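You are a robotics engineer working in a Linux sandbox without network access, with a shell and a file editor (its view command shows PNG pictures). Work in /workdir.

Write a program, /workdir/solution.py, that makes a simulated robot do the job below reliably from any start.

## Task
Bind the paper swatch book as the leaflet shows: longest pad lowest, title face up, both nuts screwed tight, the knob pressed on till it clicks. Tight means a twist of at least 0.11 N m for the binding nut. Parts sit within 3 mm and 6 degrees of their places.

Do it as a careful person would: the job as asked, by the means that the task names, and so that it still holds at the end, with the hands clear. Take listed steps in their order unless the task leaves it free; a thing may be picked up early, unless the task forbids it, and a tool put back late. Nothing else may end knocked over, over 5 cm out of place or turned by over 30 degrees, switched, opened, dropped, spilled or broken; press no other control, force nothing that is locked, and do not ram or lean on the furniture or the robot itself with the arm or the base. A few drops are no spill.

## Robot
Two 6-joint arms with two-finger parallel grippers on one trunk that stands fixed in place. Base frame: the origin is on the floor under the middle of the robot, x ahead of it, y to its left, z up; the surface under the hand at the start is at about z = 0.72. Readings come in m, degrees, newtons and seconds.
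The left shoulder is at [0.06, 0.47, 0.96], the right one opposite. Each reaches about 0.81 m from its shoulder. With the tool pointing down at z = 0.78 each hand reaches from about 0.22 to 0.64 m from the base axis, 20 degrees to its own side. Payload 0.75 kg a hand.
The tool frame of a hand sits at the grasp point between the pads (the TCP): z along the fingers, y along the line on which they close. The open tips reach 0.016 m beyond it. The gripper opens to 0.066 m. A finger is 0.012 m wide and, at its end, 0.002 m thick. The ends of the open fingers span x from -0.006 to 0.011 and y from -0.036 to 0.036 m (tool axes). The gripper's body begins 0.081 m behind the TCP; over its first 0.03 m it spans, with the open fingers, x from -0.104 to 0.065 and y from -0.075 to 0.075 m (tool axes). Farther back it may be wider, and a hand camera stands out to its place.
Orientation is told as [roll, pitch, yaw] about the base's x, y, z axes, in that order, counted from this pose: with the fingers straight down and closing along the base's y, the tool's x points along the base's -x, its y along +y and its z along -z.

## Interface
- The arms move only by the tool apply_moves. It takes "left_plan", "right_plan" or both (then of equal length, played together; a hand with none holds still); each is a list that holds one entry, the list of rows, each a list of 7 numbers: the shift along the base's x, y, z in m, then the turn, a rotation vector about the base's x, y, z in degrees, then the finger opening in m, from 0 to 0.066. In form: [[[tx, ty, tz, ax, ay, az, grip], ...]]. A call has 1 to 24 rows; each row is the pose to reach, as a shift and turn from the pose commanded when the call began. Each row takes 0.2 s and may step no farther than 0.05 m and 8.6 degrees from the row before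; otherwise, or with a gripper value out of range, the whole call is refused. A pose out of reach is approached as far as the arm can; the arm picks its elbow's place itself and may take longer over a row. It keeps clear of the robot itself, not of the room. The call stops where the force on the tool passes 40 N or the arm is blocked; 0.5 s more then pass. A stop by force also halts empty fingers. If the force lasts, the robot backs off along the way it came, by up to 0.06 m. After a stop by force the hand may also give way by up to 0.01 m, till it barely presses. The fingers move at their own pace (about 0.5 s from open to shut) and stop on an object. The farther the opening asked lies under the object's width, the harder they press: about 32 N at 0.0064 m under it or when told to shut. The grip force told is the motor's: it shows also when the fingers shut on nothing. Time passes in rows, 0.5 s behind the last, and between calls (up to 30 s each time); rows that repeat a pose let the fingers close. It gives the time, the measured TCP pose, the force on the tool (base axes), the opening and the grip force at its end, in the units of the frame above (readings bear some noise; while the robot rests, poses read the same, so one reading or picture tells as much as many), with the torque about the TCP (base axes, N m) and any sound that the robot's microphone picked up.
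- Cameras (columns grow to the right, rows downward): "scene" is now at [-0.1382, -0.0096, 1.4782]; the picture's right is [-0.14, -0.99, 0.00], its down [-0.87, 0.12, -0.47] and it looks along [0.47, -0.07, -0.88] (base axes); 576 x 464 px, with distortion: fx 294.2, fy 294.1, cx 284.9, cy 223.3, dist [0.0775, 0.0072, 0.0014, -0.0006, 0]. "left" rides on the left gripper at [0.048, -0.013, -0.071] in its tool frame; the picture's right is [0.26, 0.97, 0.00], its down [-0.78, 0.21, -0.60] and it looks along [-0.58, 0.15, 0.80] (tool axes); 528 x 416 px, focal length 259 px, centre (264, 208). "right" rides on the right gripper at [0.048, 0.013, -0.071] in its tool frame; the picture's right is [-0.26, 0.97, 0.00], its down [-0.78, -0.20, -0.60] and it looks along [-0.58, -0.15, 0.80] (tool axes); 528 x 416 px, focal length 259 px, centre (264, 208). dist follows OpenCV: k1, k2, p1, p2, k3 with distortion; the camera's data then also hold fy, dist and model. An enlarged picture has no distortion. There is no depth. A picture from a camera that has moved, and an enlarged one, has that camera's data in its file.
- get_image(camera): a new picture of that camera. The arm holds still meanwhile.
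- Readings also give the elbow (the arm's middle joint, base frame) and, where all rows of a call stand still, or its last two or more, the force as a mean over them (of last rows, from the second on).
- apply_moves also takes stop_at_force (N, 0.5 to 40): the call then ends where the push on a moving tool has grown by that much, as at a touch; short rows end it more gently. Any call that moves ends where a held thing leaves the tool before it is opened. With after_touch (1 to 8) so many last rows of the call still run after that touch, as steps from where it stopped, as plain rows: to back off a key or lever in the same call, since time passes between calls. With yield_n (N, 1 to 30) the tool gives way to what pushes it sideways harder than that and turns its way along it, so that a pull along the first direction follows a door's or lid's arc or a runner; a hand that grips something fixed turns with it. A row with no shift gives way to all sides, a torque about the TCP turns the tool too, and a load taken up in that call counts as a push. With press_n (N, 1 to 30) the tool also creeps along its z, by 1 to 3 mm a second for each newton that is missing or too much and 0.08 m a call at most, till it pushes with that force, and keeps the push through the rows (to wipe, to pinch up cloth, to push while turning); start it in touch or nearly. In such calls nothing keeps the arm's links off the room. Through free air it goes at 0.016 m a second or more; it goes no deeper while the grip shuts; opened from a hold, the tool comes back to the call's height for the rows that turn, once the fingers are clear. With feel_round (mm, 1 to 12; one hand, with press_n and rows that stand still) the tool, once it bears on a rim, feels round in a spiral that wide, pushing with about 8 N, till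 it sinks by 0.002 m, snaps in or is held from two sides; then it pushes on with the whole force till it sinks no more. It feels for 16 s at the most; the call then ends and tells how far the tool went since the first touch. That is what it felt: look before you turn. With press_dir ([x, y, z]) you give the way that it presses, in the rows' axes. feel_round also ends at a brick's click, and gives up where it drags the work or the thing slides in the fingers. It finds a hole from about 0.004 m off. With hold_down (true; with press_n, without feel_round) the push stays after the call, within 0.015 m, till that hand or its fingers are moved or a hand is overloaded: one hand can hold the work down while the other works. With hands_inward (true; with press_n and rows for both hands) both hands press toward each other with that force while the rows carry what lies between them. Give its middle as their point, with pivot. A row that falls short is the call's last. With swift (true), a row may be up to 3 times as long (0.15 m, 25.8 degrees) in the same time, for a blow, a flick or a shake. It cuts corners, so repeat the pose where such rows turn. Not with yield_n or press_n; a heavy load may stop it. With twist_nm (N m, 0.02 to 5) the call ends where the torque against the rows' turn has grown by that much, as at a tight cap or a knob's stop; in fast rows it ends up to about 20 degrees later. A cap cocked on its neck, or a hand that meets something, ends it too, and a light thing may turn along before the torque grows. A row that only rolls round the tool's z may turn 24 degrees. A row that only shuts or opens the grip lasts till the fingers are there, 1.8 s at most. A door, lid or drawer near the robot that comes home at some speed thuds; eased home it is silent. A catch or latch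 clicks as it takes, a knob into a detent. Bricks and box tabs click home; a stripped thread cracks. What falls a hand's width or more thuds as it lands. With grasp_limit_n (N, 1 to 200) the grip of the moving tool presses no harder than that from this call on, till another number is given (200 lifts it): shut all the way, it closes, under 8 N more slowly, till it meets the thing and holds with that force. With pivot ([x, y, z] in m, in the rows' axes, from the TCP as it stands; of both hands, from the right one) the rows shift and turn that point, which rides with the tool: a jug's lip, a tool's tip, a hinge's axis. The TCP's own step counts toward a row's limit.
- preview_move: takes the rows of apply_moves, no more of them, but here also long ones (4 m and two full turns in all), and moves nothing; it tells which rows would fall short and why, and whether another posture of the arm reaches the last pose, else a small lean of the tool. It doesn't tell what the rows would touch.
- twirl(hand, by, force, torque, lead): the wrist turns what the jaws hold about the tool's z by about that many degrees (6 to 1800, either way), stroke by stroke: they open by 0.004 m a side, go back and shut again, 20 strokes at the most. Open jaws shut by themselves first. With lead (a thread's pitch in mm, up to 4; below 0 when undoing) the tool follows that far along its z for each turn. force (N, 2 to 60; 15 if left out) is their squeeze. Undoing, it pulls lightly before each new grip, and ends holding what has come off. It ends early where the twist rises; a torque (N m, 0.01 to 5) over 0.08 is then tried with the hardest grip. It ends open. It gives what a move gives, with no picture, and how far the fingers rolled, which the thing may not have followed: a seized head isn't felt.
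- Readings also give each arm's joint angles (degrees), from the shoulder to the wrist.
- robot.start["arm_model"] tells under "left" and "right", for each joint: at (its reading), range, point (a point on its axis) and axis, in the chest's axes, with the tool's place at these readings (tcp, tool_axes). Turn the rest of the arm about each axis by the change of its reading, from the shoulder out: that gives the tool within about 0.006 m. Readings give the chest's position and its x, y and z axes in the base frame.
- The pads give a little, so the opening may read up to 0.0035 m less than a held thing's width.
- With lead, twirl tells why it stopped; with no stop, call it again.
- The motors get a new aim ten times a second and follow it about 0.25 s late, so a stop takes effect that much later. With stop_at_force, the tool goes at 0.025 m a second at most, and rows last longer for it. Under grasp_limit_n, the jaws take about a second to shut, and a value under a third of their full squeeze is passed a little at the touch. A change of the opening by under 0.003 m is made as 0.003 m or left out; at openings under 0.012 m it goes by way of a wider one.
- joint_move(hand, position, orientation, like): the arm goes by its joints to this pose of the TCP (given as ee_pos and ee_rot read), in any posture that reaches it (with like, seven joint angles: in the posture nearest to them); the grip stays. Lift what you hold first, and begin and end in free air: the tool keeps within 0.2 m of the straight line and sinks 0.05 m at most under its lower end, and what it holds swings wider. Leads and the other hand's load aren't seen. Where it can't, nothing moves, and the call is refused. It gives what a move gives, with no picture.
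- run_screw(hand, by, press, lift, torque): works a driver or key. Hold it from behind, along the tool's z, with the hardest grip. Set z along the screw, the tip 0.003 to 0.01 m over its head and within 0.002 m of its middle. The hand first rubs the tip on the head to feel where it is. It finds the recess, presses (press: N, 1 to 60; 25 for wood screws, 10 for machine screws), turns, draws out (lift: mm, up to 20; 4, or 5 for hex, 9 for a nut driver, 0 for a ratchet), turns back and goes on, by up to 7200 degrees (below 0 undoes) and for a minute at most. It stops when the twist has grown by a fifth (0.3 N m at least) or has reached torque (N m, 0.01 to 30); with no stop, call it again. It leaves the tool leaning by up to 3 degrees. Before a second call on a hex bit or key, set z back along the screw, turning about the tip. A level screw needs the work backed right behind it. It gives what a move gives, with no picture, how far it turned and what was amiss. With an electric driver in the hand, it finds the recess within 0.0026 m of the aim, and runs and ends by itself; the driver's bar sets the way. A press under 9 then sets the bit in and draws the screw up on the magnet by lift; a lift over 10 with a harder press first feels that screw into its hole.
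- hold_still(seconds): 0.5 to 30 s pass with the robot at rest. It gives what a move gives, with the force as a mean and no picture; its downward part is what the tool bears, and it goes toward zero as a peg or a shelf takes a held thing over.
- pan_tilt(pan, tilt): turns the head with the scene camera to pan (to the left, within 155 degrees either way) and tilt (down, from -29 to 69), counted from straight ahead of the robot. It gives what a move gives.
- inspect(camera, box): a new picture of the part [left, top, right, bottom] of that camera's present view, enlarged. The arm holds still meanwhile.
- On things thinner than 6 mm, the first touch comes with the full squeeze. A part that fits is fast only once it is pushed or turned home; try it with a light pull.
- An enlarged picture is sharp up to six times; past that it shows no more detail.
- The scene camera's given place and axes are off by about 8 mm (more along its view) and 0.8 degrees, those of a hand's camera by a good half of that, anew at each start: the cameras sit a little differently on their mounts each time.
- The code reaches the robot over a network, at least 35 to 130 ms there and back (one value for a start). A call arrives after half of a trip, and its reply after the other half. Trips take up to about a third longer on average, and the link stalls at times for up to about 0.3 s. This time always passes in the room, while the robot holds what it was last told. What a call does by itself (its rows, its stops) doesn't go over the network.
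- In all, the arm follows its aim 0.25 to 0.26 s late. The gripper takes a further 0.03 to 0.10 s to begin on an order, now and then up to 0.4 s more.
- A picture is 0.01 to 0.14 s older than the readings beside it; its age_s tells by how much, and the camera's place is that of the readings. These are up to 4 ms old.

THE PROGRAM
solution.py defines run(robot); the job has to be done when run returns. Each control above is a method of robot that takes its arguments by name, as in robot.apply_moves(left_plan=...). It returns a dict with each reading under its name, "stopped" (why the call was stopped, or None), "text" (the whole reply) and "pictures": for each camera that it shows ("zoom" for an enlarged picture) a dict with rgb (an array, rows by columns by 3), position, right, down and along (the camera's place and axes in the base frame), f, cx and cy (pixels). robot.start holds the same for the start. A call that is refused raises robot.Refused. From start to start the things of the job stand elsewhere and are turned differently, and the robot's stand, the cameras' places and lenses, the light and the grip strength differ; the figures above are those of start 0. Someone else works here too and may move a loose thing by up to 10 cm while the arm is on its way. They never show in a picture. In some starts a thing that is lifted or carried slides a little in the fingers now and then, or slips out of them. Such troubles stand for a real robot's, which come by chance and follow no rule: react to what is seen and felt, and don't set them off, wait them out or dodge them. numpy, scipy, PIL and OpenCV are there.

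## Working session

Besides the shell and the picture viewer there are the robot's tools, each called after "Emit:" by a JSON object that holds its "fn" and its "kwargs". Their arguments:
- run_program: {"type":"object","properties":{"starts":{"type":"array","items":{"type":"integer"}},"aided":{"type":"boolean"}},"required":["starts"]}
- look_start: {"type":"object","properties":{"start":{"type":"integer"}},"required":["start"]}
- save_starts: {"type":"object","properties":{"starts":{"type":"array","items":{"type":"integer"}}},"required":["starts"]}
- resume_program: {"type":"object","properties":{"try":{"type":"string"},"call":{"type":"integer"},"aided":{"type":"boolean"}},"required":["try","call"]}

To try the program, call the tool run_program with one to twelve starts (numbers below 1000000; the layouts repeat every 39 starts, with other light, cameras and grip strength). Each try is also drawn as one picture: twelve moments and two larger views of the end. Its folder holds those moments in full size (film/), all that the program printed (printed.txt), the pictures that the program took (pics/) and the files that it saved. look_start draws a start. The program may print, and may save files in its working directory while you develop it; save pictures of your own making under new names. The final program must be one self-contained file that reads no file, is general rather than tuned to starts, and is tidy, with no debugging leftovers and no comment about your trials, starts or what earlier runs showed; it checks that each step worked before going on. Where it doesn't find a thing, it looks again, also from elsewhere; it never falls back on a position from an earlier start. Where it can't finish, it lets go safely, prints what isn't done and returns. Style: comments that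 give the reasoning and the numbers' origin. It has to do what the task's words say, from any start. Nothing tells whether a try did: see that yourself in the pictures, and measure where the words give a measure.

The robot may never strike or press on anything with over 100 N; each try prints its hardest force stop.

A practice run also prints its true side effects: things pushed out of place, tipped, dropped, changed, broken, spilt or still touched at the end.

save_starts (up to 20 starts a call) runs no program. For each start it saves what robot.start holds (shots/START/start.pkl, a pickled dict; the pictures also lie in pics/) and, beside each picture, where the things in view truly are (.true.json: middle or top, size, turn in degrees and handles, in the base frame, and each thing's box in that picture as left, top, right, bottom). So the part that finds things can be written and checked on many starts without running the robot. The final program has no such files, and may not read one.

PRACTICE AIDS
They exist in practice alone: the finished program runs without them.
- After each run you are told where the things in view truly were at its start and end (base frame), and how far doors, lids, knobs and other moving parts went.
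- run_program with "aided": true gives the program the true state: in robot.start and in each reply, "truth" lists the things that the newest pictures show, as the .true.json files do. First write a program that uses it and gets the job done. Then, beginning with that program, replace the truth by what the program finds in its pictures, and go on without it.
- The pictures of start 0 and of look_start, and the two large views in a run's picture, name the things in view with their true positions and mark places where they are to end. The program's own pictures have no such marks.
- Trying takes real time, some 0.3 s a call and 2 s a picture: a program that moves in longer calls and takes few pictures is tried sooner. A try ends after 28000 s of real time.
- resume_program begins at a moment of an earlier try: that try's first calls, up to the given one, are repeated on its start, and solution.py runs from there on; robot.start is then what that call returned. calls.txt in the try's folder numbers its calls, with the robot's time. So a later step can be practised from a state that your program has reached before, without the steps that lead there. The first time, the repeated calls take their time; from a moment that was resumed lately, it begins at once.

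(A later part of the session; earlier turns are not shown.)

```bash
cd /workdir; cat src/e_kit.py src/f_plan.py
```

```text
# ------------------------------------------------------------------------------------- the kit

class Part:
    """A loose part: a sheet if it has a length, else a round one."""

    def __init__(self, name, outline, height, length=0.0, radius=0.0):
        self.name, self.outline, self.height, self.length, self.radius = name, outline, height, length, radius
        self.width = WIDTH if length else 2 * radius
        self.pose, self.set_on, self.screwed, self.fitted = None, False, 0.0, False
        self.middle = np.array([HEAD - length / 2 if length else 0, 0, 0])
        self.half = np.array([length, WIDTH if length else 0]) / 2
        reach = self.half + radius
        self.underside = self.middle + grid(np.linspace(-reach[0], reach[0], 3 + int(length / 0.012)),
                                            np.linspace(-reach[1], reach[1], 6 if length else 3), [0])
        self.corners = self.middle + grid((-reach[0], reach[0]), (-reach[1], reach[1]), (0, height))

    def solid(self, pose):
        return pose @ Pose(self.middle + self.height * UP), *self.half, self.radius

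    def riser(self):
        """The block that a sheet starts on; the short strip's lies crosswise."""
        half = (0.3 * self.length, RISER_HALF) if self.length > WIDTH else (RISER_HALF, 9 * MM)
        return self.pose @ Pose(self.middle), *half, 0

    def looks_right(self, view, pose):
        """Most of an outline can lie on something else. A sheet must end where its length says, a nut
        has a dark bore, and the knob is plain red-brown."""
        if self.length:
            share, in_view = support([view], pose, lambda eye: slab(eye, HEAD - self.length, HEAD, WIDTH / 2, self.height, 0)[2])
            return share > 0.5 or in_view < 0.3
        rim, centre = (view.colour(pose(circle(0, 0, self.height, r)[0])) for r in (5.5 * MM, MM))
        bore = rim.sum() > 1.7 * centre.sum()
        return bore if self.outline is nut_outline else not bore and rim[0] > 1.08 * rim[1] > 1.08 * rim[2]


class Terrain:
    """The height of all that stands on the table, from solids (top's pose, half sizes, rounding)."""

    def __init__(self, solids):
        self.tops = np.array([solid[0].p for solid in solids])
        self.turns = np.exp(-1j * np.array([solid[0].yaw for solid in solids]))
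        self.sizes = np.array([solid[1:] for solid in solids])

    def height(self, points, margin=0.0):
        """The highest top within `margin` of each point, seen from above."""
        local = ((points[..., None, :2] - self.tops[:, :2]) @ (1, 1j)) * self.turns
        gap = np.hypot(np.maximum(np.abs(local.real) - self.sizes[:, 0], 0),
                       np.maximum(np.abs(local.imag) - self.sizes[:, 1], 0)) - self.sizes[:, 2]
        return np.max(np.where(gap <= margin, self.tops[:, 2], 0), axis=-1)

    def room(self, points, margin):
        """How far the points could sink before one of them touches; below 0 they must rise."""
        return np.min(points[..., 2] - self.height(points, margin), axis=-1)


class Kit:
    """Where everything lies, as last seen."""

    def __init__(self):
        self.sheets = [Part(name, sheet_outline(length, thick), thick, length) for name, length, thick in SHEETS]
        self.nuts = [Part(name + " nut", nut_outline, NUT[-1, 1], radius=NUT[0, 0]) for name in ("first", "second")]
        self.knob = Part("knob", knob_outline, KNOB_HEAD[-1, 1], radius=KNOB_HEAD[:, 0].max())
        self.cover, self.strip = self.sheets[-2:]
        self.parts = self.sheets + self.nuts + [self.knob]
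        self.jig = self.book = None          # the back cover is loose in its jig
        self.risers = []

    def terrain(self, without=None, loose=True):
        jig, book = self.jig, self.book
        return Terrain(
            [(jig.raised(-BOARD_THICK), 2, 2, 0), (jig @ Pose((BOARD_X, 0, 0)), *BOARD_HALF, 0),
             (jig @ Pose((JIG_X, 0, JIG_TOP)), *JIG_HALF, 0), (book @ Pose((PIN_X, 0, PIN_TOP)), 0, 0, PIN_R),
             (book @ Pose((JIG_X, 0, BACK_TOP)), BACK_LENGTH / 2, WIDTH / 2, 0), (Pose((0, 0, STAND_Z)), STAND_X, 1, 0)]
            + [(book @ Pose((0, y, POST_TOP)), 0, 0, POST_R) for y in (-HOLE_Y, HOLE_Y)] + self.risers
            + [part.solid(book @ self.seat(part) if part.fitted else part.pose) for part in self.parts
               if part.fitted or (loose and part.pose and part is not without)])

    def seat(self, part):
        """Where the part is to end, in the book's frame."""
        if part is self.knob:
            return Pose((PIN_X, 0, BACK_TOP))
        below = self.sheets[:self.sheets.index(part)] if part.length else self.sheets
        # The hand comes from the right, so the left nut goes first and is not in its way.
        y = 0 if part.length else HOLE_Y if part is self.nuts[0] else -HOLE_Y
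        return Pose((0, y, BACK_TOP + sum(sheet.height for sheet in below)))

    def find_sheets(self, views, board):
        """The first sight of the sheets, on their risers. Each pair of holes can belong to only one of them."""
        plan = Plan(views, board + RISER_TOP + self.sheets[0].height)
        pairs = plan.hole_pairs(0.25)
        found = [[plan.sheet_at(pair, sheet.length) for pair in pairs] for sheet in self.sheets]
        for i, j in zip(*linear_sum_assignment([[score for score, _ in row] for row in found], maximize=True)):
            score, pose = found[i][j]
            self.sheets[i].pose = pose.raised(-self.sheets[0].height) if score > 0.6 else None
        return [sheet for sheet in self.sheets if sheet.pose]

    def find_book(self, views):
        """The jig is in line with the sheets on the kit's board; the posts tell which end is which."""
        sheets = [sheet for sheet in self.sheets if sheet.pose]
        board, yaw = sheets[0].pose.p[2] - RISER_TOP, np.median([sheet.pose.yaw for sheet in sheets])
        self.risers = [sheet.riser() for sheet in sheets]
        plan = Plan(views, board + JIG_TOP)
        points, ways = back_outline(np.array([JIG_X, 0, 1]))
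        found = []
        for middle in plan.peaks(plan.match((points - (JIG_X, 0, 0)) @ rot_z(-yaw), ways @ rot_z(-yaw)), 0.2)[:3]:
            for turn in (0, np.pi):
                pose = flat(*middle[:2], board, yaw + turn) @ Pose((-JIG_X, 0, 0))
                pose = fit(views, pose, back_outline, doubt_of(4 * MM, 0, 2 * DEG))
                found.append((support(views, pose, back_outline)[0] + support(views, pose, posts_outline(POST_TOP))[0], pose))
        score, pose = max(found, key=first, default=(0, None))
        if score < 0.7:
            raise Lost("the back cover is not seen")
        self.jig = self.book = pose

    def find_round(self, part, views, area=WORKSPACE):
        """Look for a nut or the knob, standing on whatever there is in this area."""
        terrain, found = self.terrain(), []
        heights = terrain.height(grid(*(np.arange(*span, 10 * MM) for span in area.T), [0]))
        for ground in terrain.tops[:2, 2] if area is WORKSPACE else np.unique(np.round(heights / (3 * MM))) * 3 * MM:
            for top in Plan(views, ground + NUT[-1, 1], area).rings(part.radius, 0.25)[:8]:
                pose = Pose((*top[:2], terrain.height(top)))
                if abs(pose.p[2] - ground) < 3.5 * MM and not self.taken(pose):
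                    found.append(self.judge(part, pose, views, doubt_of(4 * MM, 0.5 * MM)))
        score, pose = max(found, key=first, default=(0, None))
        part.pose = pose if score > 0.65 else None

    def find_sheet(self, sheet, views, area):
        """Look for a sheet however it may have fallen: flat, aslant on something, or leaning on the posts."""
        plan = Plan(views, TABLE_Z, area, 33)
        threaded = [self.book([(0, HOLE_Y, z), (0, -HOLE_Y, z)]) for z in np.arange(self.seat(sheet).p[2], POST_TOP, 2 * MM)]
        tops = sorted((plan.sheet_at(pair, sheet.length) for pair in plan.hole_pairs(0.2) + threaded), key=first, reverse=True)
        found = [self.judge(sheet, top @ Pose(-sheet.height * UP), views, doubt_of(3 * MM, 3 * MM, 3 * DEG, 4 * DEG))
                 for top in [top for _, top in tops if not self.taken(top)][:4]]
        score, pose = max(found, key=first, default=(0, None))
        if score > 0.6:
            # What it lies flat on tells its height better than the pictures do.
            sunk = self.terrain().room(flat(*pose.p, pose.yaw)(sheet.underside), 0)
            sheet.pose = flat(*pose.raised(-sunk).p, pose.yaw) if pose.tilt < 2.5 * DEG and abs(sunk) < 3 * MM else pose

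    def taken(self, pose):
        return any(part.pose and not part.fitted and np.linalg.norm((part.pose.p - pose.p)[:2]) < 8 * MM for part in self.parts)

    def is_on(self, part):
        """Whether the part is where only the posts or the pin can have let it come. A sheet must also be down."""
        off, marks = (self.book @ self.seat(part)).inv() @ part.pose, np.array([(0, 0, 0), part.middle])
        # Hanging from the posts' shoulder would tilt the cover by 4 degrees, and each pad by 7 or more.
        return (np.linalg.norm((off(marks) - marks)[:, :3 if part.length else 2], axis=1).max() < 7 * MM
                and off.tilt < (2.4 if part is self.cover else 5) * DEG)

    @staticmethod
    def judge(part, pose, views, doubt):
        """The part's outline fitted to its best views from this pose on, and its support there."""
        views = [view for view in views if unit(view.camera.p - pose.p)[2] > 0.55 and support([view], pose, part.outline)[1] > 0.6]
        views = sorted(views, key=lambda view: np.linalg.norm(view.camera.p - pose.p))[:4]
        if not views:
            return 0, pose
        pose = fit(views, pose, part.outline, doubt)
        each = [(view, fit([view], pose, part.outline, np.minimum(doubt, doubt_of(MM, 0, DEG)), MM)) for view in views]
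        return np.median([support([view], own, part.outline)[0] * part.looks_right(view, own)
                          for view, own in each]), pose



# ------------------------------------------------------------------------------------ planning

# The underside of the gripper's body in the tool's frame, from side views: rail, camera and rear block.
BODY = MM * np.array([(x, y, z) for half, side_view in (
    (75, [(-22, -70), (-11, -70), (0, -70), (11, -70), (22, -70), (22, -85), (22, -100)]),
    (22, [(42, -64), (52, -64), (62, -64), (65, -76), (65, -88), (65, -100), (65, -111)]),
    (22, [(x, -85) for x in range(-34, -105, -10)] + [(-111, -95), (-118, -104)]))
    for x, z in side_view for y in np.linspace(-half, half, 1 + half // 5)])
HOVER = 30 * MM                          # over a grip: clear of the highest loose part
OVERLAP = 2.5 * MM                       # of the fingertips beyond a sheet's underside, where there is room
STRETCHED = 0.568                        # shoulder to wrist: beyond this, the joints' friction spoils small moves
LEANS = [lean * DEG for lean in (0, 10, 15, 20, 25, 30, 35, 40, -10)]
FAR_LEANS = [lean * DEG for lean in (37.5, -30, -35, -40, -45)]     # camera low: it sees badly, but reaches farthest

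# `pose` is the part's, turned to suit if it is round; `hold` is the tool in the part's frame.
Grip = namedtuple("Grip", "cost arm pose hold opening")


def finger_cloud(opening):
    return np.vstack([finger_points(opening, side, MM * np.array([0, 4, 8, 13, 20, 30, 45, 60])) for side in (-1, 1)])


def hold_of(x, heading, lean, lowest, middle):
    """The tool with its lowest corner at height `lowest`, and the fingers' middle over x at height `middle`."""
    z = lowest + TIP_HALF * abs(np.sin(lean))
    return hand_pose((x + np.cos(heading) * (middle - z) * np.tan(lean), 0, z), heading, lean)


def lowest_of(tool):
    return tool(finger_points(0, 1, [0]))[:, 2].min()


class Planner:
    """Chooses how a part is held, and where it is laid down on the way if one grip won't do."""

    def __init__(self, kit, arms, part):
        self.kit, self.arms, self.part, self.terrain = kit, arms, part, kit.terrain(without=part)
        self.turns = [0, np.pi] if part is kit.strip else [0] if part.length else np.arange(-180, 180, 7.5) * DEG
        # Wide open leaves most room for error; less has to do beside a neighbour.
        self.openings = (OPEN, WIDTH + 8 * MM) if part.length else (part.width + 14 * MM, part.width + 7 * MM)
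        self.clouds = {opening: finger_cloud(opening) for opening in (*self.openings, part.width)}
        # The leaflet leans back behind the kit, so the gripper's body goes little farther than the parts.
        self.farthest = max(kit.jig((0.17, 0, 0))[0], part.pose.p[0] + 15 * MM)

    def holds(self, final):
        """Holds with their costs. Threading wants a hold by the holes, ferrying one at the middle."""
        part = self.part
        if not part.length:
            # The knob's head is pinched close to the fingertips: higher up they squeeze it out. Beside
            # the board's edge only a high hold has room, but that is too shaky for threading.
            heights = MM * np.array([(6.5, 13.3), (9, 13.3)] if part is self.kit.knob else [(3.5, 9), (6.5, 10.5), (9, 11.5)])
            return [(min((lean / DEG - 21) ** 2 / 400, 3) + 1.5 * i, hold_of(0, 0, lean, *height))
                    for lean in (LEANS if final else LEANS + FAR_LEANS) for i, height in enumerate(heights[:1] if final else heights)]
        best = max(-5 * MM, part.middle[0]) if final else part.middle[0]
        places = [x for x in best + MM * np.array([0, -15] if final else [0, 22, -22, 44, -44])
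                  if abs(x - part.middle[0]) < part.length / 2 - 10 * MM]
        # A sheet that lies flat leaves the fingertips only its thickness to hold on to. The cover's seat is
        # just under the posts' shoulder, so there the fingertips must not keep it as high.
        overlap = MM if final and part is self.kit.cover else OVERLAP
        return [((lean / DEG - 17) ** 2 / 400 + abs(x - best) / (15 * MM if final else 60 * MM)
                 + (final and heading > 0) + 2.5 * (lowest == 0), hold_of(x, heading, lean, lowest, part.height / 2))
                for x in places for heading in (0, np.pi) for lean in LEANS for lowest in (-overlap, 0)]

    def strain(self, arm, tool, opening):
        """The cost of having the tool here; infinite if it has no room."""
        fingers, body = tool(self.clouds[opening]), tool(BODY)
        beyond = max(0, body[:, 0].max() - self.farthest) / (15 * MM)
        if (min(self.terrain.room(points, 3.5 * MM) for points in (fingers, tool(self.clouds[self.part.width]))) < -0.6 * MM
                or self.terrain.room(body, 5 * MM) < 3 * MM or beyond > 2):
            return np.inf
        tight = (self.terrain.room(fingers, 8 * MM) < -0.6 * MM) + 3 * (self.terrain.room(body, 12 * MM) < 10 * MM)
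        wrist = np.linalg.norm(arm.chain.wrist(tool))
        stretch = (max(0, wrist - 0.54) / 0.04) ** 2 + (max(0, wrist - STRETCHED) / 0.007) ** 2
        return stretch + beyond ** 2 + tight + 0.5 * (opening != self.openings[0]) + (arm.joints_for(tool)[4] < 20 * DEG)

    def grip(self, arm, pose, hold):
        """The best way for this arm to hold the part like this at this pose."""
        best = Grip(np.inf, arm, pose, hold, OPEN)
        for turned in (pose @ Pose(R=rot_z(turn)) for turn in self.turns):
            tool = turned @ hold
            if arm.reaches(tool) and arm.reaches(tool.raised(HOVER)):
                best = min(best, *(Grip(self.strain(arm, tool, opening), arm, turned, hold, opening)
                                   for opening in self.openings), key=first)
        return best

    def legs(self, pose, final):
        """The grips that work at this pose, each with its whole cost, cheapest first."""
        legs = [(cost, self.grip(arm, pose, hold)) for cost, hold in self.holds(final) for arm in self.arms]
        return sorted([(cost + grip.cost, grip) for cost, grip in legs if grip.cost < np.inf], key=first)

    def best_leg(self, legs, pose, bound=np.inf):
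        """Of these the cheapest that also works at `pose`: its cost, the grip there and its own."""
        best = (bound, None, None)
        for cost, own in legs:
            if cost >= best[0]:
                break
            grip = self.grip(own.arm, pose, own.hold)
            best = min(best, (cost + grip.cost, grip, own), key=first)
        return best

    def spots(self):
        """Poses in which the part lies safely on the board, a riser or the book; the more central ones first."""
        part, fixed, found = self.part, self.kit.terrain(loose=False), []
        step = 10 * MM if part.length else 24 * MM
        middles = self.kit.jig((BOARD_X, 0, 0) + grid(*(np.arange(-half, half, step) for half in BOARD_HALF), [0]))
        middles[:, 2] = fixed.height(middles)
        bearing = fixed.height(middles[:, None] + circle(0, 0, 0, 14 * MM, 8)[0]).min(1) > middles[:, 2] - MM
        highest = self.kit.jig.p[2] + (POST_TOP if part.length else MM)
        middles = middles[bearing & (middles[:, 2] > self.kit.jig.p[2] - MM) & (middles[:, 2] < highest)]
        for yaw in self.kit.jig.yaw + np.arange(-135, 181, 45) * DEG if part.length else [0]:
            free = self.terrain.room(middles[:, None] + (part.underside - part.middle) @ rot_z(-yaw), 9 * MM) > -MM
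            found += [flat(*middle, yaw) @ Pose(-part.middle) for middle in middles[free]]
        return sorted(found, key=lambda spot: abs(spot(part.middle)[1]))

    def plan(self):
        """The grip to take the part with, the grip that it is let go in, and whether that is at its seat."""
        part, seat = self.part, self.kit.book @ self.kit.seat(self.part)
        lasts = self.legs(seat.raised(OVERLAP + MM), True)
        cost, take, give = self.best_leg(lasts, part.pose)
        # A second grip is one more chance to go wrong: only a very awkward direct way is worse.
        if cost > 5:
            _, ferry, spot = self.relay(self.legs(part.pose, False), lasts, cost - 3)
            if ferry:
                return ferry, spot, False
        if not take:
            raise Impasse("no way found to bring the %s to its place" % part.name)
        return take, give, True

    def aside(self, arm):
        """A grip in which the arm can lay down what it holds, as near by as may be."""
        best = (np.inf, None)
        for way, spot in sorted(((np.linalg.norm(spot.p - arm.tool.p) / 0.1, spot) for spot in self.spots()), key=first):
            if way < best[0]:
                grip = self.grip(arm, spot.raised(OVERLAP), arm.held.inv())
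                best = min(best, (way + grip.cost, grip), key=first)
        if not best[1]:
            raise Trouble("no free spot to lay the %s on" % self.part.name)
        return best[1]._replace(pose=best[1].pose.raised(-OVERLAP))

    def strokes(self):
        """The arm, the hold, and the first and last turn about the post for the best stroke on a nut.

        A far post is reached only by a leaning tool, and then the whole wrist has to swing round
        it. With the camera toward the shoulder, the last joint stays in the middle of its range.
        """
        seat, found = self.kit.book @ self.kit.seat(self.part), []
        for arm, lean in itertools.product(self.arms, LEANS):
            hold = hold_of(0, 0, -lean, 4 * MM, 9 * MM)
            middle = np.arctan2(*(arm.chain.shoulder - seat.p)[1::-1]) - seat.yaw

            def free(turn):
                tool = seat @ Pose(R=rot_z(turn)) @ hold
                return (arm.reaches(tool) and arm.reaches(tool.raised(HOVER)) and np.linalg.norm(arm.chain.wrist(tool)) < STRETCHED
                        and self.terrain.room(tool(self.clouds[self.openings[1]]), 1.5 * MM) > 2 * MM)

            for usable, turns in itertools.groupby(middle + np.linspace(82.5, -82.5, 23) * DEG, free):
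                if usable:
                    turns = list(turns)
                    found.append((turns[0] - turns[-1] - abs(lean), arm, hold, turns[0], turns[-1]))
        if not found:
            raise Impasse("no way found to turn the %s" % self.part.name)
        return max(found, key=first)[1:]

    def relay(self, firsts, lasts, bound):
        """The best spot that one of the `firsts` can lay the part on, and one of the `lasts` take it from."""
        best = (bound, None, None)
        for spot in self.spots() if firsts else []:
            turned = abs(np.angle(np.exp(1j * (spot.yaw - self.kit.jig.yaw)))) / 3 * bool(self.part.length)
            onward, again, _ = self.best_leg(lasts, spot, best[0] - turned - firsts[0][0])
            if again:
                # It is let go from just above, so that the fingertips stay off the ground.
                cost, give, take = self.best_leg(firsts, spot.raised(OVERLAP), best[0] - turned - onward)
                if give:
                    best = (cost + onward + turned, take, give._replace(pose=give.pose.raised(-OVERLAP)))
        return best
```

```bash
cd /workdir; cat src/g_job.py
```

```text
# ------------------------------------------------------------------------------------- the job

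# Fingertips' x, y, z, heading outward and lean for each hand's survey, on the left. The views overlap
# and differ in height, roll and lean, so that each joint's offset shows in them.
SURVEY = [(0.34, 0.30, 0.90, 180, 0), (0.36, 0.28, 0.88, 80, 0), (0.37, 0.08, 0.91, -5, 18), (0.42, 0.20, 0.82, 0, 10),
          (0.48, 0.10, 0.90, -12, 30), (0.58, 0.20, 0.89, -8, 32), (0.47, 0.24, 0.92, 0, 28), (0.56, 0.36, 0.90, 30, 28),
          (0.45, 0.38, 0.91, 50, 25), (0.33, 0.38, 0.91, 40, 18)]
# Sideways offsets for the successive tries at getting a hole over a post's tip or shoulder.
PECKS = 0.7 * MM * np.array([(0, 0), (0, 0), (-1, 0), (0, 0), (0, -1), (0, 1), (1, 0), (-1, -1), (-1, 1), (1, -1), (1, 1), (0, 0)])
# From where a lost part is looked at, in two rounds.
SIDES = [(0.05, 0), (-0.02, 0.07), (-0.02, -0.07)], [(-0.09, 0), (0.06, -0.08), (0.06, 0.08)]
PARK = (0.27, 0.41, 0.95, 15, 8)


def on_own_side(arm, x, y, z, heading, lean):
    return hand_pose((x, y * arm.side, z), heading * arm.side * DEG, lean * DEG)


class Job:
    def __init__(self, robot):
        self.robot, self.kit = robot, Kit()
        self.arms = [Arm(robot, name) for name in ("left", "right")]
        self.active, self.doubts = None, []

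    # ---- moving about

    def use(self, arm):
        """One hand works at a time; the other waits out of its way and out of its pictures."""
        if self.active not in (None, arm):
            self.travel(self.active, on_own_side(self.active, *PARK))
        self.active = arm

    def travel(self, arm, goal):
        """Rise, move over by the joints' shortest way, and sink: as low as is safe, in case the load falls."""
        terrain = self.kit.terrain(without=arm.part)
        points = np.vstack([finger_cloud(arm.reading("grip_width")), BODY] + ([arm.held(arm.part.underside)] if arm.part else []))
        start, end = arm.q, arm.joints_for(goal)
        n = 1 + int(max(np.linalg.norm(goal.p - arm.tool.p) / (25 * MM), np.abs(end - start).max() / (6 * DEG)))
        tools = [arm.tool_at(start + (end - start) * i / n) for i in range(n + 1)]
        heights = maximum_filter([max(tool.p[2] - terrain.room(tool(points), 14 * MM) + 14 * MM, z)
                                  for tool, z in zip(tools, np.linspace(arm.tool.p[2], goal.p[2], n + 1))], 5)
        path = [tool.raised(z - tool.p[2]) for tool, z in zip(tools, heights)]
        if arm.adrift:
            arm.straight(path[0])
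            arm.go(path[0])
        # The arm trails its rows and would cut the corners, so it pauses at both.
        arm.follow([path[0]] * 2 + path + [path[-1], goal])

    # ---- looking

    def survey(self):
        """Calibrate the arms and find the kit; if that fails, with more views from other places."""
        kit, views = self.kit, []
        for arm in self.arms:
            arm.go(on_own_side(arm, *PARK))
        for shift in (0, 0, 0), (0, -0.04, -0.02), (-0.03, 0.04, 0.02):
            for arm in self.arms:
                for pose in SURVEY:
                    arm.go(on_own_side(arm, *pose).shifted(shift))
                    views.append(arm.look())
                arm.go(on_own_side(arm, *PARK))
                seat_camera(arm, views[-len(SURVEY):])
            with suppress(Lost):
                refine_calibration(self.arms, views, kit.find_sheets(views, calibrate(self.arms, views)))
                kit.find_book(views)
                for part in kit.nuts + [kit.knob]:
                    kit.find_round(part, views)
                return
        raise Impasse("the kit was not found")

    def look_at(self, point):
        """A view of this point, if a hand can take one; rather by the hand that is at work."""
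        arms = sorted(self.arms, key=lambda arm: arm is not self.active)
        for arm, lean, turn, back in itertools.product(arms, (25, 10, 38), (25, -25, 60, -60), (0.04, 0.1)):
            heading = np.arctan2(*(point - arm.chain.shoulder)[1::-1]) + turn * DEG
            tool = hand_pose((*point[:2], TABLE_Z + 0.13) - rot_z(heading) @ (back, 0, 0), heading, lean * DEG)
            if arm.reaches(tool) and tool(BODY)[:, 0].max() < self.kit.jig((0.2, 0, 0))[0]:
                self.use(arm)
                self.travel(arm, tool)
                if arm.opening < OPEN:
                    arm.fingers(OPEN)
                yield arm.look()
                return

    def search(self, part, around):
        """Find a part anew: where it was, from more and more sides, then all over the table."""
        find = self.kit.find_sheet if part.length else self.kit.find_round
        centres = grid((0.32, 0.56), np.arange(-0.54, 0.4, 0.18), [0])
        if around is not None:
            centres = [around] + sorted(centres, key=lambda centre: np.linalg.norm(centre - around))
        for centre in centres:
            views = []
            for offsets in SIDES if centre is around else SIDES[:1]:
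                views += [view for offset in offsets for view in self.look_at(centre + (*offset, 0))]
                find(part, views, centre[:2] + [[-0.16], [0.16]])
                note("search", part, part.pose, len(views))
                if part.pose:
                    part.set_on = self.kit.is_on(part)
                    return
        raise Impasse("the %s was not found" % part.name)

    def confirm(self, arm, part, reach):
        """Measure a lying part from close by; it may have been moved."""
        view = arm.look()
        doubt = doubt_of(reach, 0.7 * MM, 3 * DEG * bool(part.length), 2 * DEG * (part.pose.tilt > DEG))
        starts = [part.pose, scan(view, [part.pose], part.outline, square(2 * reach, 0.5 * MM))]
        share, pose = best_fit([view], starts, part.outline, doubt, reach)
        note("confirm", part, pose, share)
        if share < 0.55:
            raise Lost("the %s is not where it was seen" % part.name)
        part.pose = pose

    def measure_held(self, arm, views):
        """Where the part sits in the fingers. They fix it sideways, but it may slide, and a sheet may swing."""
        part = arm.part
        if part.length:
            doubt, swings = np.array([3 * MM, 0.7 * MM, 1.5 * MM, DEG, 4 * DEG, DEG]), (0, -8, 8, -18, 18)
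        else:
            doubt, swings = np.array([3 * MM, 0.7 * MM, 0.1 * MM, 0, 0, 0]), [0]
        starts = [arm.tool @ arm.held @ Pose((slide * MM, 0, 0), rot_y(swing * DEG)) for swing in swings for slide in (0, -5, 5)]
        share, pose = best_fit(views, starts, part.outline, doubt)
        note("held", part, pose, share, (arm.tool @ arm.held).inv() @ pose)
        if share < 0.5:
            raise Trouble("the %s is not seen in the fingers" % part.name)
        arm.held = arm.tool.inv() @ pose

    def measure_book(self, view, part, level=False):
        """Locate the posts or the pin that this part goes on: the back cover shifts in its jig."""
        kit = self.kit
        sides = () if part is kit.knob else (-1,) if part is kit.nuts[1] else (-1, 1)
        outline = posts_outline(POST_TOP - kit.seat(part).p[2], sides) if sides else pin_outline
        # Only two posts tell the turn and, by their spacing, the distance.
        both = len(sides) == 2 and not level
        poses = [kit.book @ flat(0, 0, z * MM, yaw * DEG) for z, yaw in grid((-1.5, 0, 1.5), (-0.7, 0, 0.7)) if both or z == yaw == 0]
        book = scan(view, poses, outline, square(8 * MM, MM / 3))          # the two arms disagree by up to 5 mm
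        book = fit([view], book, outline, doubt_of(MM, MM * both, 0.5 * DEG * both), 0.6 * MM)
        share, in_view = support([view], book, outline)
        note("book", part, book, share, in_view)
        if share < 0.6 or in_view < 0.3:
            raise Trouble("the place for the %s is not seen" % part.name)
        kit.book = book

    # ---- taking and setting down

    def take(self, part, grip):
        arm, part.pose = grip.arm, grip.pose
        self.use(arm)
        arm.fingers(grip.opening)
        self.travel(arm, (part.pose @ grip.hold).raised(HOVER))
        self.confirm(arm, part, 5 * MM)
        arm.settle((part.pose @ grip.hold).raised(part.height + 7 * MM - lowest_of(grip.hold)), 1.3 * MM)
        self.confirm(arm, part, 3 * MM)
        tool = part.pose @ grip.hold
        if part.length and self.kit.terrain(without=part).room(tool(finger_cloud(grip.opening)), 0) < MM:
            arm.touch_down(tool)                             # a sheet that lies flat needs all the depth there is
        elif abs(arm.straight(tool)) > 1.2 * MM:
            arm.straight(tool)
        self.confirm(arm, part, 3 * MM)
        # Gently first, so that the part is centred and not squeezed out.
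        arm.fingers(0, 8)
        width = arm.fingers(0)
        note("grip", part, width, (arm.tool @ grip.hold.inv()).inv() @ part.pose)
        if abs(width - part.width + MM) > 2 * MM:
            raise Lost("the fingers closed to %.1f mm on the %s" % (width / MM, part.name))
        off = (grip.hold @ arm.tool.inv() @ part.pose).p
        arm.part, arm.held = part, grip.hold.inv() @ Pose((off[0], 0, off[2]))

    def let_go(self, arm, opening):
        """Open the fingers and draw them straight up."""
        arm.release()
        arm.fingers(opening)
        arm.straight(arm.tool.raised(HOVER), True)

    def lay_down(self, arm, grip):
        part = arm.part
        self.travel(arm, grip.pose.raised(20 * MM) @ arm.held.inv())
        with suppress(Trouble):                              # unseen, it still has to be put down
            self.measure_held(arm, [arm.look()])
        tool = grip.pose @ arm.held.inv()
        arm.settle(tool.raised(8 * MM), 1.3 * MM)
        ground = self.kit.terrain(without=part).room(tool(finger_cloud(part.width)), 3 * MM)
        arm.straight(tool.raised(max(0.5 * MM - ground, 0 if part.length else -MM)))
        self.let_go(arm, grip.opening)
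        part.pose = grip.pose

    # ---- fitting

    def thread(self, arm, grip):
        """Bring the held part's holes over their posts or pin, and slide it down as far as it goes by itself."""
        part, kit = arm.part, self.kit
        seat = Pose(kit.seat(part).p, kit.book.R.T @ grip.pose.R)
        top = (PIN_TOP if part is kit.knob else POST_TOP) - seat.p[2]

        def tool_for(height, x=0.0, y=0.0):
            return kit.book @ seat @ Pose((x, y, height)) @ arm.held.inv()

        def height():
            return ((kit.book @ seat).inv() @ arm.tool @ arm.held).p[2]

        def is_in():
            return height() < top - 2.3 * MM

        def place():
            return ((kit.book @ seat).inv() @ arm.tool @ arm.held).p

        def line_up(move):
            # Just short of the posts, one picture shows both: the camera's errors drop out.
            back = (HEAD if part.length else part.radius) + 12 * MM
            move(tool_for(top + 8 * MM, -back))
            close = arm.look((kit.book @ seat)((-back / 2, 0, top)), 3 if part is kit.knob else 2.2)
            self.measure_held(arm, [close, arm.look()] if part.length > 30 * MM else [close])
            close.hide((arm.tool @ arm.held)(part.corners))
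            self.measure_book(close, part, felt)
            arm.straight(tool_for(top + 11 * MM), True)

        def enters(offset):
            """The chamfers catch a hole from 1.4 mm off. A miss shows as the hand staying up."""
            arm.settle(arm.tool_at(arm.joints_for(tool_for(top, *offset)) - arm.nod(4 * MM)), 0.9 * MM)
            note("hover", (place() - top * UP) / MM, arm.miss(arm.tool_at(arm.joints_for(tool_for(top, *offset)) - arm.nod(4 * MM))) / MM)
            arm.dip(height() - top + (5.5 * MM if part.length else 3.5 * MM))
            note("touched", (place() - top * UP) / MM, arm.reading("ft_force"))
            # A straight push helps it over the chamfer. It is taken off again before the hand rises:
            # a nut that dropped into its thread just then would lift the book.
            arm.push((3, 5, 0), is_in)
            return is_in()

        felt = False
        line_up(lambda tool: self.travel(arm, tool))
        if not part.length:
            # Pictures tell a round part's height badly, so its foot first feels for the tip, beside the bore.
            arm.settle(tool_for(top + 6 * MM, 0, 5 * MM), 1.3 * MM)
            arm.touch_down(tool_for(top + MM, 0, 5 * MM))
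            note("felt", part, (place() - top * UP) / MM, arm.reading("ft_force"))
            error, felt = top - height(), True               # which of the two is off, it cannot tell
            arm.held, kit.book = arm.tool.inv() @ (arm.tool @ arm.held).raised(error / 2), kit.book.raised(-error / 2)
            arm.straight(tool_for(top + 11 * MM, 0, 5 * MM))
            line_up(arm.straight)
        for attempt, offset in enumerate(PECKS):
            if attempt and (attempt % 3 == 0 or not part.length):
                line_up(arm.straight)
            entered = enters(offset)
            note("entered", part, entered, (place() - top * UP) / MM, arm.reading("ft_force"))
            if entered:
                break
            arm.straight(tool_for(top + 11 * MM))
        else:
            raise Trouble("the %s does not go on" % part.name)
        if not part.length:
            arm.push((3, 0))
            note("down", part, (place() - top * UP) / MM, arm.reading("ft_force"))
            return
        # The fingertips end on the sheet below. Where the sheet stops sooner, mostly on the posts' shoulder,
        # it is raised and tried again. Heights are good to 4 mm, but near that shoulder less has to do.
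        lowest, offsets = max(-lowest_of(arm.held.inv()), 0), iter(PECKS[:8])
        down, offset = lowest + np.clip((top - SHOULDER - lowest) / 2, 1.5 * MM, 4 * MM), next(offsets)
        while offset is not None and height() > lowest + MM:
            before = height()
            arm.straight(tool_for(max(before - 8 * MM, lowest - 2 * MM), *offset))
            if height() < down:
                break
            if height() > before - 2 * MM:
                note("caught", part, (place() - top * UP) / MM, lowest - top, arm.reading("ft_force"))
                offset = next(offsets, None)
                if offset is not None:
                    arm.straight(tool_for(min(before + 4 * MM, top - 3 * MM), *offset))
        if not is_in():
            raise Trouble("the %s has come off the posts" % part.name)
        note("down", part, place() / MM, lowest, arm.reading("ft_force"))

    def check_seated(self, arm, part):
        """A sheet must lie flat on the one below. One view tells that only roughly; in doubt, more will."""
        view, seat = arm.look(), self.kit.book @ self.kit.seat(part)
        outline = top_outline(part.length, part.height)
        part.pose = fit([view], seat, outline, doubt_of(MM, 2 * MM, 1.5 * DEG, 2 * DEG), 2 * MM)
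        note("seated", part, support([view], part.pose, outline)[0], seat.inv() @ part.pose)
        if support([view], part.pose, outline)[0] < 0.5 or not self.kit.is_on(part):
            raise Lost("the %s does not seem to lie flat in its place" % part.name)

    def locate_nut(self, arm, part, tools):
        """A nut on its post, seen from these poses of the hand that is to turn it: where the lines of sight meet."""
        expected, sights = (self.kit.book @ self.kit.seat(part)).raised(max(THREAD - part.screwed, 0)), []
        for tool in tools:
            self.travel(arm, tool)
            view = arm.look(expected.p, 2.5)
            start = scan(view, [expected], nut_outline, square(9 * MM, 0.5 * MM) @ view.camera.R.T @ expected.R)
            share, pose = best_fit([view], [start], nut_outline, doubt_of(2 * MM, 2 * MM), MM)
            note("sight", share, expected.inv() @ pose)
            if share > 0.55:
                along = unit(pose.p - view.camera.p)
                sights.append((np.eye(3) - 0.99 * np.outer(along, along), pose.p))
        if len(sights) < 2:
            self.measure_book(view, part)                    # only a bare post shows that the nut has gone
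            raise Lost("the %s is not on its post" % part.name)
        nut = Pose(np.linalg.solve(sum(across for across, _ in sights), sum(across @ p for across, p in sights)), expected.R)
        note("nut", arm.name, expected.inv() @ nut)
        return nut

    def screw(self, part):
        """Run a nut down its post stroke by stroke, and on till the fingers slip round it.

        The twist at which the full grip slips is tight, and yet spares the thread.
        """
        arm, hold, start, end = Planner(self.kit, self.arms, part).strokes()
        middle, opening, begun = (start + end) / 2, part.width + 7 * MM, min(part.screwed, THREAD)

        def tool(turn, height=0.0):
            return nut @ Pose((0, 0, height + begun - min(part.screwed, THREAD)), rot_z(turn)) @ hold

        def swing(to):
            nonlocal turn
            turns, turn = np.linspace(turn, to, 2 + int(abs(to - turn) / (7.6 * DEG))), to
            arm.follow([tool(each) for each in turns])

        def stroke(start, end, grip=True):
            """Swing back, grip and turn; gives the torque about the post at the end."""
            nonlocal squeeze
            swing(start)
            if abs(arm.miss(tool(start))[2]) > 2.5 * MM:
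                arm.straight(tool(start))
            if grip and abs(arm.fingers(0) - part.width + MM) > 2 * MM:
                raise Trouble("the fingers miss the %s on its post" % part.name)
            swing(end)
            torque = (arm.reading("ft_torque") + np.cross(arm.tool.p - nut.p, arm.reading("ft_force")))[2]
            note("stroke", int((start - end) / DEG), grip, "%.2f %.2f" % (torque, arm.reading("ft_torque")[2]), arm.miss(tool(end)) / MM, arm.reading("finger_force"))
            if grip:
                squeeze = arm.reading("finger_force")
                part.screwed += PITCH * (start - end) / (2 * np.pi)
                arm.fingers(opening)
            return torque

        self.use(arm)
        arm.fingers(part.width + 20 * MM)
        nut, turn, squeeze = (self.kit.book @ self.kit.seat(part)).raised(THREAD - begun), middle, 0
        nut = self.locate_nut(arm, part, [tool(each, 20 * MM) for each in (start, end, middle)])
        arm.fingers(opening)
        arm.settle(tool(middle, 14 * MM), 1.3 * MM)
        arm.straight(tool(middle))
        while part.screwed < THREAD - PITCH / 4:
            stroke(start, end)
        # Halfway round, the fingers close across the arm, where it gives way easily: both then press alike.
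        # The torque reading holds the joints' friction and scatters by 0.03 N m, so means are compared.
        last = min(middle + 35 * DEG, start), max(middle - 25 * DEG, end)
        twist = 0
        for _ in range(3):
            stroke(start, end)
            twist = max(twist, np.mean([stroke(*last) - stroke(*last, grip=False) for _ in range(4)]))
            note("twist", "%.3f" % twist)
            if twist > 1.1 * TIGHT:
                break
        arm.straight(arm.tool.raised(HOVER))
        if twist < 0.03:
            raise Trouble("the %s still turns freely" % part.name)
        print("The %s is down. Twist: %.2f N m by the motors, %.2f N m by the grip." % (part.name, twist, SLIP * squeeze))
        if max(twist, SLIP * squeeze) < TIGHT:
            self.doubts.append("the %s may not be tight enough" % part.name)

    def press_home(self, part):
        """Push the knob on with the fingertips, harder and harder till it clicks."""
        planner = Planner(self.kit, self.arms, part)
        part.pose = self.kit.book @ self.kit.seat(part).raised(1.5 * MM)      # it rests that high before the click
        grip = min((planner.grip(arm, part.pose, hand_pose((0, 0, part.height), 0, 0)) for arm in self.arms), key=first)
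        arm, part.pose = grip.arm, grip.pose
        self.use(arm)
        arm.fingers(part.width + 14 * MM)
        self.travel(arm, (part.pose @ grip.hold).raised(15 * MM))
        self.confirm(arm, part, 5 * MM)
        arm.fingers(6 * MM)                                  # a little apart, they keep it upright
        arm.settle((part.pose @ grip.hold).raised(5 * MM), 0.9 * MM)
        arm.touch_down(part.pose @ grip.hold)
        arm.push(range(4, 40, 4), self.clicked)              # the robot stops at 40 N
        note("push", arm.miss(part.pose @ grip.hold) / MM, arm.reading("ft_force"))
        arm.straight(arm.tool.raised(HOVER))
        if not self.clicked():
            raise Trouble("the knob did not click")

    def clicked(self):
        return any(word in arm.heard for arm in self.arms for word in ("snap", "click"))

    def bring(self, part):
        """Carry a part onto its posts or pin, or to a spot from which that can be done."""
        take, give, last = Planner(self.kit, self.arms, part).plan()
        note("plan", part, take, give)
        self.take(part, take)
        if not last:
            return self.lay_down(take.arm, give)
        take.arm.heard, part.screwed = "", 0.0
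        self.thread(take.arm, give)
        self.let_go(take.arm, min(give.opening, WIDTH + 9 * MM))
        if part.length:
            self.check_seated(take.arm, part)
        part.set_on = True

    def mount(self, part):
        """Bring one part to its seat and make it fast, going on from what is seen whenever a step fails."""
        around, failed = None, False
        for _ in range(12):
            try:
                if failed:
                    self.free_hand()
                    failed = False
                if not part.pose:
                    self.search(part, around)
                if not part.set_on:
                    self.bring(part)
                if part.set_on:
                    if not part.length:
                        (self.press_home if part is self.kit.knob else self.screw)(part)
                    part.fitted = True
                    note("fitted", part)
                    return
            except Trouble as trouble:
                print("%s; trying again" % trouble)
                failed = True
                if isinstance(trouble, Lost):
                    around, part.pose, part.set_on = part.pose(part.middle), None, False
        raise Impasse("the %s could not be fitted" % part.name)

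    def free_hand(self):
        """Lay down what the working hand holds, or draw it out of whatever it is at."""
        arm = self.active
        if arm and arm.part:
            self.lay_down(arm, Planner(self.kit, self.arms, arm.part).aside(arm))
        elif arm:
            if not arm.opening:
                arm.fingers(min(arm.reading("grip_width") + 8 * MM, OPEN))
            arm.straight(arm.tool.raised(HOVER))

    def give_up(self):
        """Leave the hand empty and clear. A load for which no spot works out is set down where it is."""
        with suppress(Trouble):
            self.free_hand()
        arm = self.active
        if arm and arm.part:
            with suppress(Trouble):
                room = self.kit.terrain(without=arm.part).room((arm.tool @ arm.held)(arm.part.underside), 0)
                arm.straight(arm.tool.raised(-room))
            if arm.part:
                self.let_go(arm, min(arm.part.width + 8 * MM, OPEN))

    def run(self):
        try:
            self.survey()
            for part in self.kit.parts:
                if not part.pose:                            # found now, it will not be run into
                    with suppress(Trouble, Impasse):
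                        self.search(part, None)
            for part in self.kit.parts:
                self.mount(part)
        except (Trouble, Impasse) as trouble:
            print("Stopped: %s." % trouble)
            with suppress(Trouble):
                self.give_up()
        with suppress(Trouble):
            self.use(None)
        left = self.doubts + ["the %s is not fitted" % part.name for part in self.kit.parts if not part.fitted]
        print("Not done: %s." % ", ".join(left) if left else "The swatch book is bound.")


def run(robot):
    Job(robot).run()
```

```bash
cd /workdir; cat src/z_dev.py dev/drop.py dev/replay.py dev/r1.py; ls runs/044_start22 | head -30
```

```text
import pickle, traceback, os, time, copy
np.set_printoptions(precision=1, suppress=True, linewidth=220)
NOTES = open('notes.txt', 'w'); _print = print
def print(*a, file=None, **k):
    if file is None: _print(*a, **k); a = ('>>', LOG.n if 'LOG' in globals() else '') + a
    _print(*a, file=NOTES, flush=True)
class Logger:
    def __init__(s, robot, start=None):
        s.r = robot; s.start = start or robot.start; s.Refused = robot.Refused; s.log = [dict(fn='start', reply=s.start)]; s.truth = {}; s.base = 0; s.notes = []
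    def __getattr__(s, fn):
        def call(**k):
            try: r = HOOK(s.r, fn, k) if 'HOOK' in globals() else getattr(s.r, fn)(**k)
            except s.Refused as e:
                s.log.append(dict(fn=fn, k=k, reply={}, refused=str(e))); raise
            s.log.append(dict(fn=fn, k=k, reply=r))
            if r.get('stopped'): print(s.n, 'STOPPED', r['stopped'][8:70], file=NOTES if 'torque grew' in r['stopped'] else None)
            if r.get('heard'): print(s.n, 'HEARD', r['heard'])
            return r
        return call
    @property
    def n(s): return s.base + len(s.log) - 1
    def save(s):
        for e in s.log:
            r = e['reply'] = dict(e['reply'])
            r['pictures'] = {n: dict(p, rgb=cv2.imencode('.jpg', p['rgb'][..., ::-1], [1, 97])[1]) for n, p in r.get('pictures', {}).items() if n != 'scene'}
        s.log[0]['jpg'] = True; s.log[0]['notes'] = s.notes; s.log[0]['base'] = s.base
        pickle.dump(s.log, open('log.pkl', 'wb'))
def fmt(x):
    if isinstance(x, Pose): return '[%.1f %.1f %.1f|%.1f %.1f %.1f]' % (*x.p / MM, *(rotvec(x.R) / DEG))
    if isinstance(x, Part): return x.name[:6]
    if isinstance(x, Grip):
        return '%s(%.0f,%.0f,%.0f y%.0f|x%.0f h%.0f l%.0f lo%.1f o%.0f c%.1f)' % (x.arm.name[0], *x.pose.p * 1e3, x.pose.yaw / DEG, x.hold(TIPS)[0] * 1e3, x.hold.yaw / DEG, np.arcsin(x.hold.R[2, 0]) / DEG, lowest_of(x.hold) / MM, x.opening * 1e3, x.cost)
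    if isinstance(x, (float, np.floating)): return '%.2f' % x if abs(x) > .07 else '%.1fmm' % (x / MM)
    return str(x).replace('  ', ' ')
def note(*a):
    a = list(a)
    for i, x in enumerate(a):
        if isinstance(x, Arm):
            a[i] = 'F%s T%s' % (np.array(x.reading('ft_force')), x.reading('ft_torque')); a[i + 1] = 'miss%s' % ((x.tool(TIPS) - a[i + 1](TIPS)) / MM)
    print(LOG.n, *map(fmt, a), file=NOTES, flush=True)
    if 'LOUD' in globals(): _print(LOG.n, *map(fmt, a))
    if 'JOB' in globals(): LOG.notes.append((LOG.n, a[0], state(JOB)))
def pk(p): return None if p is None else (p.p, p.R)
def up(p): return None if p is None else Pose(*p)
def state(j):
    k = j.kit
    return copy.deepcopy(dict(arms=[dict(calibration=a.calibration, seat=pk(a.seat), lag=a.lag, command=a.command, opening=a.opening, held=pk(a.held), part=k.parts.index(a.part) if a.part else None) for a in j.arms],
        parts=[(pk(p.pose), p.fitted) for p in k.parts], jig=pk(k.jig), book=pk(k.book), risers=[(pk(r[0]), *r[1:]) for r in k.risers], active=j.arms.index(j.active) if j.active else None))
def restore(j, s):
    k = j.kit
    for a, d in zip(j.arms, s['arms']):
        a.calibration, a.seat, a.lag, a.command, a.opening, a.held = d['calibration'], up(d['seat']), d['lag'], d['command'], d['opening'], up(d['held'])
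        a.adrift = False; a.part = None if d['part'] is None else k.parts[d['part']]
    for p, (pose, f) in zip(k.parts, s['parts']): p.pose, p.fitted = up(pose), f
    k.jig, k.book, k.risers = up(s['jig']), up(s['book']), [(up(r[0]), *r[1:]) for r in s['risers']]
    j.active = None if s['active'] is None else j.arms[s['active']]
_init = Job.__init__
def _i2(s, robot):
    global JOB
    _init(s, robot); JOB = s
Job.__init__ = _i2
_run = run
def run(robot):
    global LOG
    t0 = time.process_time()
    if 'RESUME' in globals():
        L = pickle.load(open('/workdir/runs/%s/log.pkl' % RESUME[0], 'rb')); st = L[0]['reply']
        for p in st['pictures'].values(): p['rgb'] = cv2.imdecode(p['rgb'], 1)[..., ::-1]
        LOG = Logger(robot, st); LOG.base = RESUME[1]; j = Job(LOG); restore(j, [s for n, _, s in L[0]['notes'] if n == RESUME[1]][-1])
        rep = [e['reply'] for e in L[:RESUME[1] - L[0]['base'] + 1] if 'left_ee_pos' in e['reply']][-1]
        for a in j.arms: a.take_readings(rep)
        body = lambda: resumed(j)
    else:
        LOG = Logger(robot); body = lambda: _run(LOG)
    try: body()
    except Exception: print(traceback.format_exc()[-900:])
    finally: LOG.save(); print('cpu', round(time.process_time() - t0))

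# practice only: drops carried parts at random, to try out the recovery
DROPS = dict(rate=1 / 60, done=set(), rows=0, rng=None)
def HOOK(robot, fn, k):
    D = DROPS
    if D['rng'] is None: D['rng'] = np.random.default_rng(int(abs(robot.start['pictures']['left']['rgb'].astype(int).sum())))
    arm = JOB.active if 'JOB' in globals() else None
    if fn != 'apply_moves' or not arm or not arm.part or arm.name + '_plan' not in k:
        if not arm or not arm.part: D['rows'] = 0
        return getattr(robot, fn)(**k)
    rows = k[arm.name + '_plan'][0]
    for i, row in enumerate(rows):
        D['rows'] += 1
        moving = np.linalg.norm(np.subtract(row, rows[i - 1] if i else 0)[:3]) > 3 * MM
        if D['rows'] > 3 and moving and i < 19 and arm.part.name not in D['done'] and D['rng'].random() < D['rate'] * (1 if arm.part.length else 1.5):
            D['done'].add(arm.part.name)
            wide = min(OPEN, arm.part.width + 9 * MM)
            r = robot.apply_moves(**{arm.name + '_plan': [rows[:i + 1] + [row[:6] + [wide]] * 2 + [row[:6] + [0]] * 3]})
            r = dict(r); r['stopped'] = r['stopped'] or 'stopped on purpose: drop of the ' + arm.part.name
            return r
    return getattr(robot, fn)(**k)
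import pickle,sys,glob,time
for f in sorted(glob.glob('/workdir/src/[a-y]_*.py')): exec(compile(open(f).read(),f,'exec'))
np.set_printoptions(precision=2,suppress=True,linewidth=200)
class Fake:
    class Refused(Exception): pass
    def __init__(s,d,pics=True):
        d=glob.glob('/workdir/runs/'+d+'*')[0] if not d.startswith('/') else d
        s.L=pickle.load(open(d+'/log.pkl','rb')); s.i=0
        for e in s.L if pics else s.L[:1]:
            for p in e['reply'].get('pictures',{}).values(): p['rgb']=np.ascontiguousarray(cv2.imdecode(p['rgb'],1)[...,::-1 if s.L[0].get('jpg') else 1])
        s.start=s.L[0]['reply']
    def __getattr__(s,fn):
        def call(**k):
            s.i+=1; e=s.L[s.i]; assert e['fn']==fn,(s.i,e['fn'],fn)
            if 'refused' in e: raise s.Refused(e['refused'])
            return e['reply']
        return call
def views_of(F,arms,upto=10**9):
    V=[]
    for i,e in enumerate(F.L[1:upto],1):
        r=e['reply']
        if 'left_ee_pos' in r:
            for a in arms.values(): a.take_readings(r)
        if e['fn'] in('get_image','inspect'):
            v=View(arms[e['k']['camera']],list(r['pictures'].values())[0]); v.n=i; v.truth=r.get('truth'); V.append(v)
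    return V
def truth_of(F,upto=45):
    T={}
    for e in F.L[:upto]:
        for t in e['reply'].get('truth',[]): T[(t['name'],tuple(t['centre']))]=t
    return list(T.values())
def overlay(v,items,s=1):
    im=cv2.resize(v.rgb,None,fx=s,fy=s,interpolation=cv2.INTER_CUBIC)
    for pose,ol in items:
        P,px,n,real=v.edges(pose,ol,.5*MM)
        if not len(P): continue
        ok=real&(np.abs(misses(v,pose,P,px,n))<.9)
        for u,k in zip(v.project(pose(P)),ok): cv2.circle(im,(int((u[0]*s-.5)*16),int((u[1]*s-.5)*16)),14,(0,255,0) if k else (255,0,255),-1,cv2.LINE_AA,4)
    return im
def save(ims,cols=3,name='/workdir/v.png'):
    h,w=ims[0].shape[:2]; W=np.zeros((h*((len(ims)+cols-1)//cols),w*min(cols,len(ims)),3),np.uint8)
    for i,m in enumerate(ims): W[h*(i//cols):h*(i//cols)+m.shape[0],w*(i%cols):w*(i%cols)+m.shape[1]]=m
    cv2.imwrite(name,W[...,::-1])

_z=open('/workdir/src/z_dev.py').read()
exec(_z[_z.index('def fmt'):_z.index('def note')]); exec(_z[_z.index('def pk'):_z.index('_init = ')])
def note(*a): print(*map(fmt,[x for x in a if not isinstance(x,Arm)]))
def at(F,n,which=-1,sn=None):
    """job state at the last note with call number <= n (or sn), readings of call n"""
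    j=Job(F); N=F.L[0]['notes']; b=F.L[0]['base']; m=max(k for k,_,_ in N if k<=(sn or n)); restore(j,[s for k,_,s in N if k==m][which])
    r=[e['reply'] for e in F.L[:n-b+1] if 'left_ee_pos' in e['reply']][-1]
    for a in j.arms: a.take_readings(r)
    return j
def view_at(F,j,n):
    e=F.L[n-F.L[0]['base']]; return View(j.arms[e['k']['camera']=='right'],list(e['reply']['pictures'].values())[0])
RESUME=('041_start36',546)
def resumed(job):
    for part in job.kit.parts[11:]: job.mount(part)
    job.use(None)
calls.txt
film
film.png
log.pkl
notes.txt
pics
printed.txt
solution.py
```

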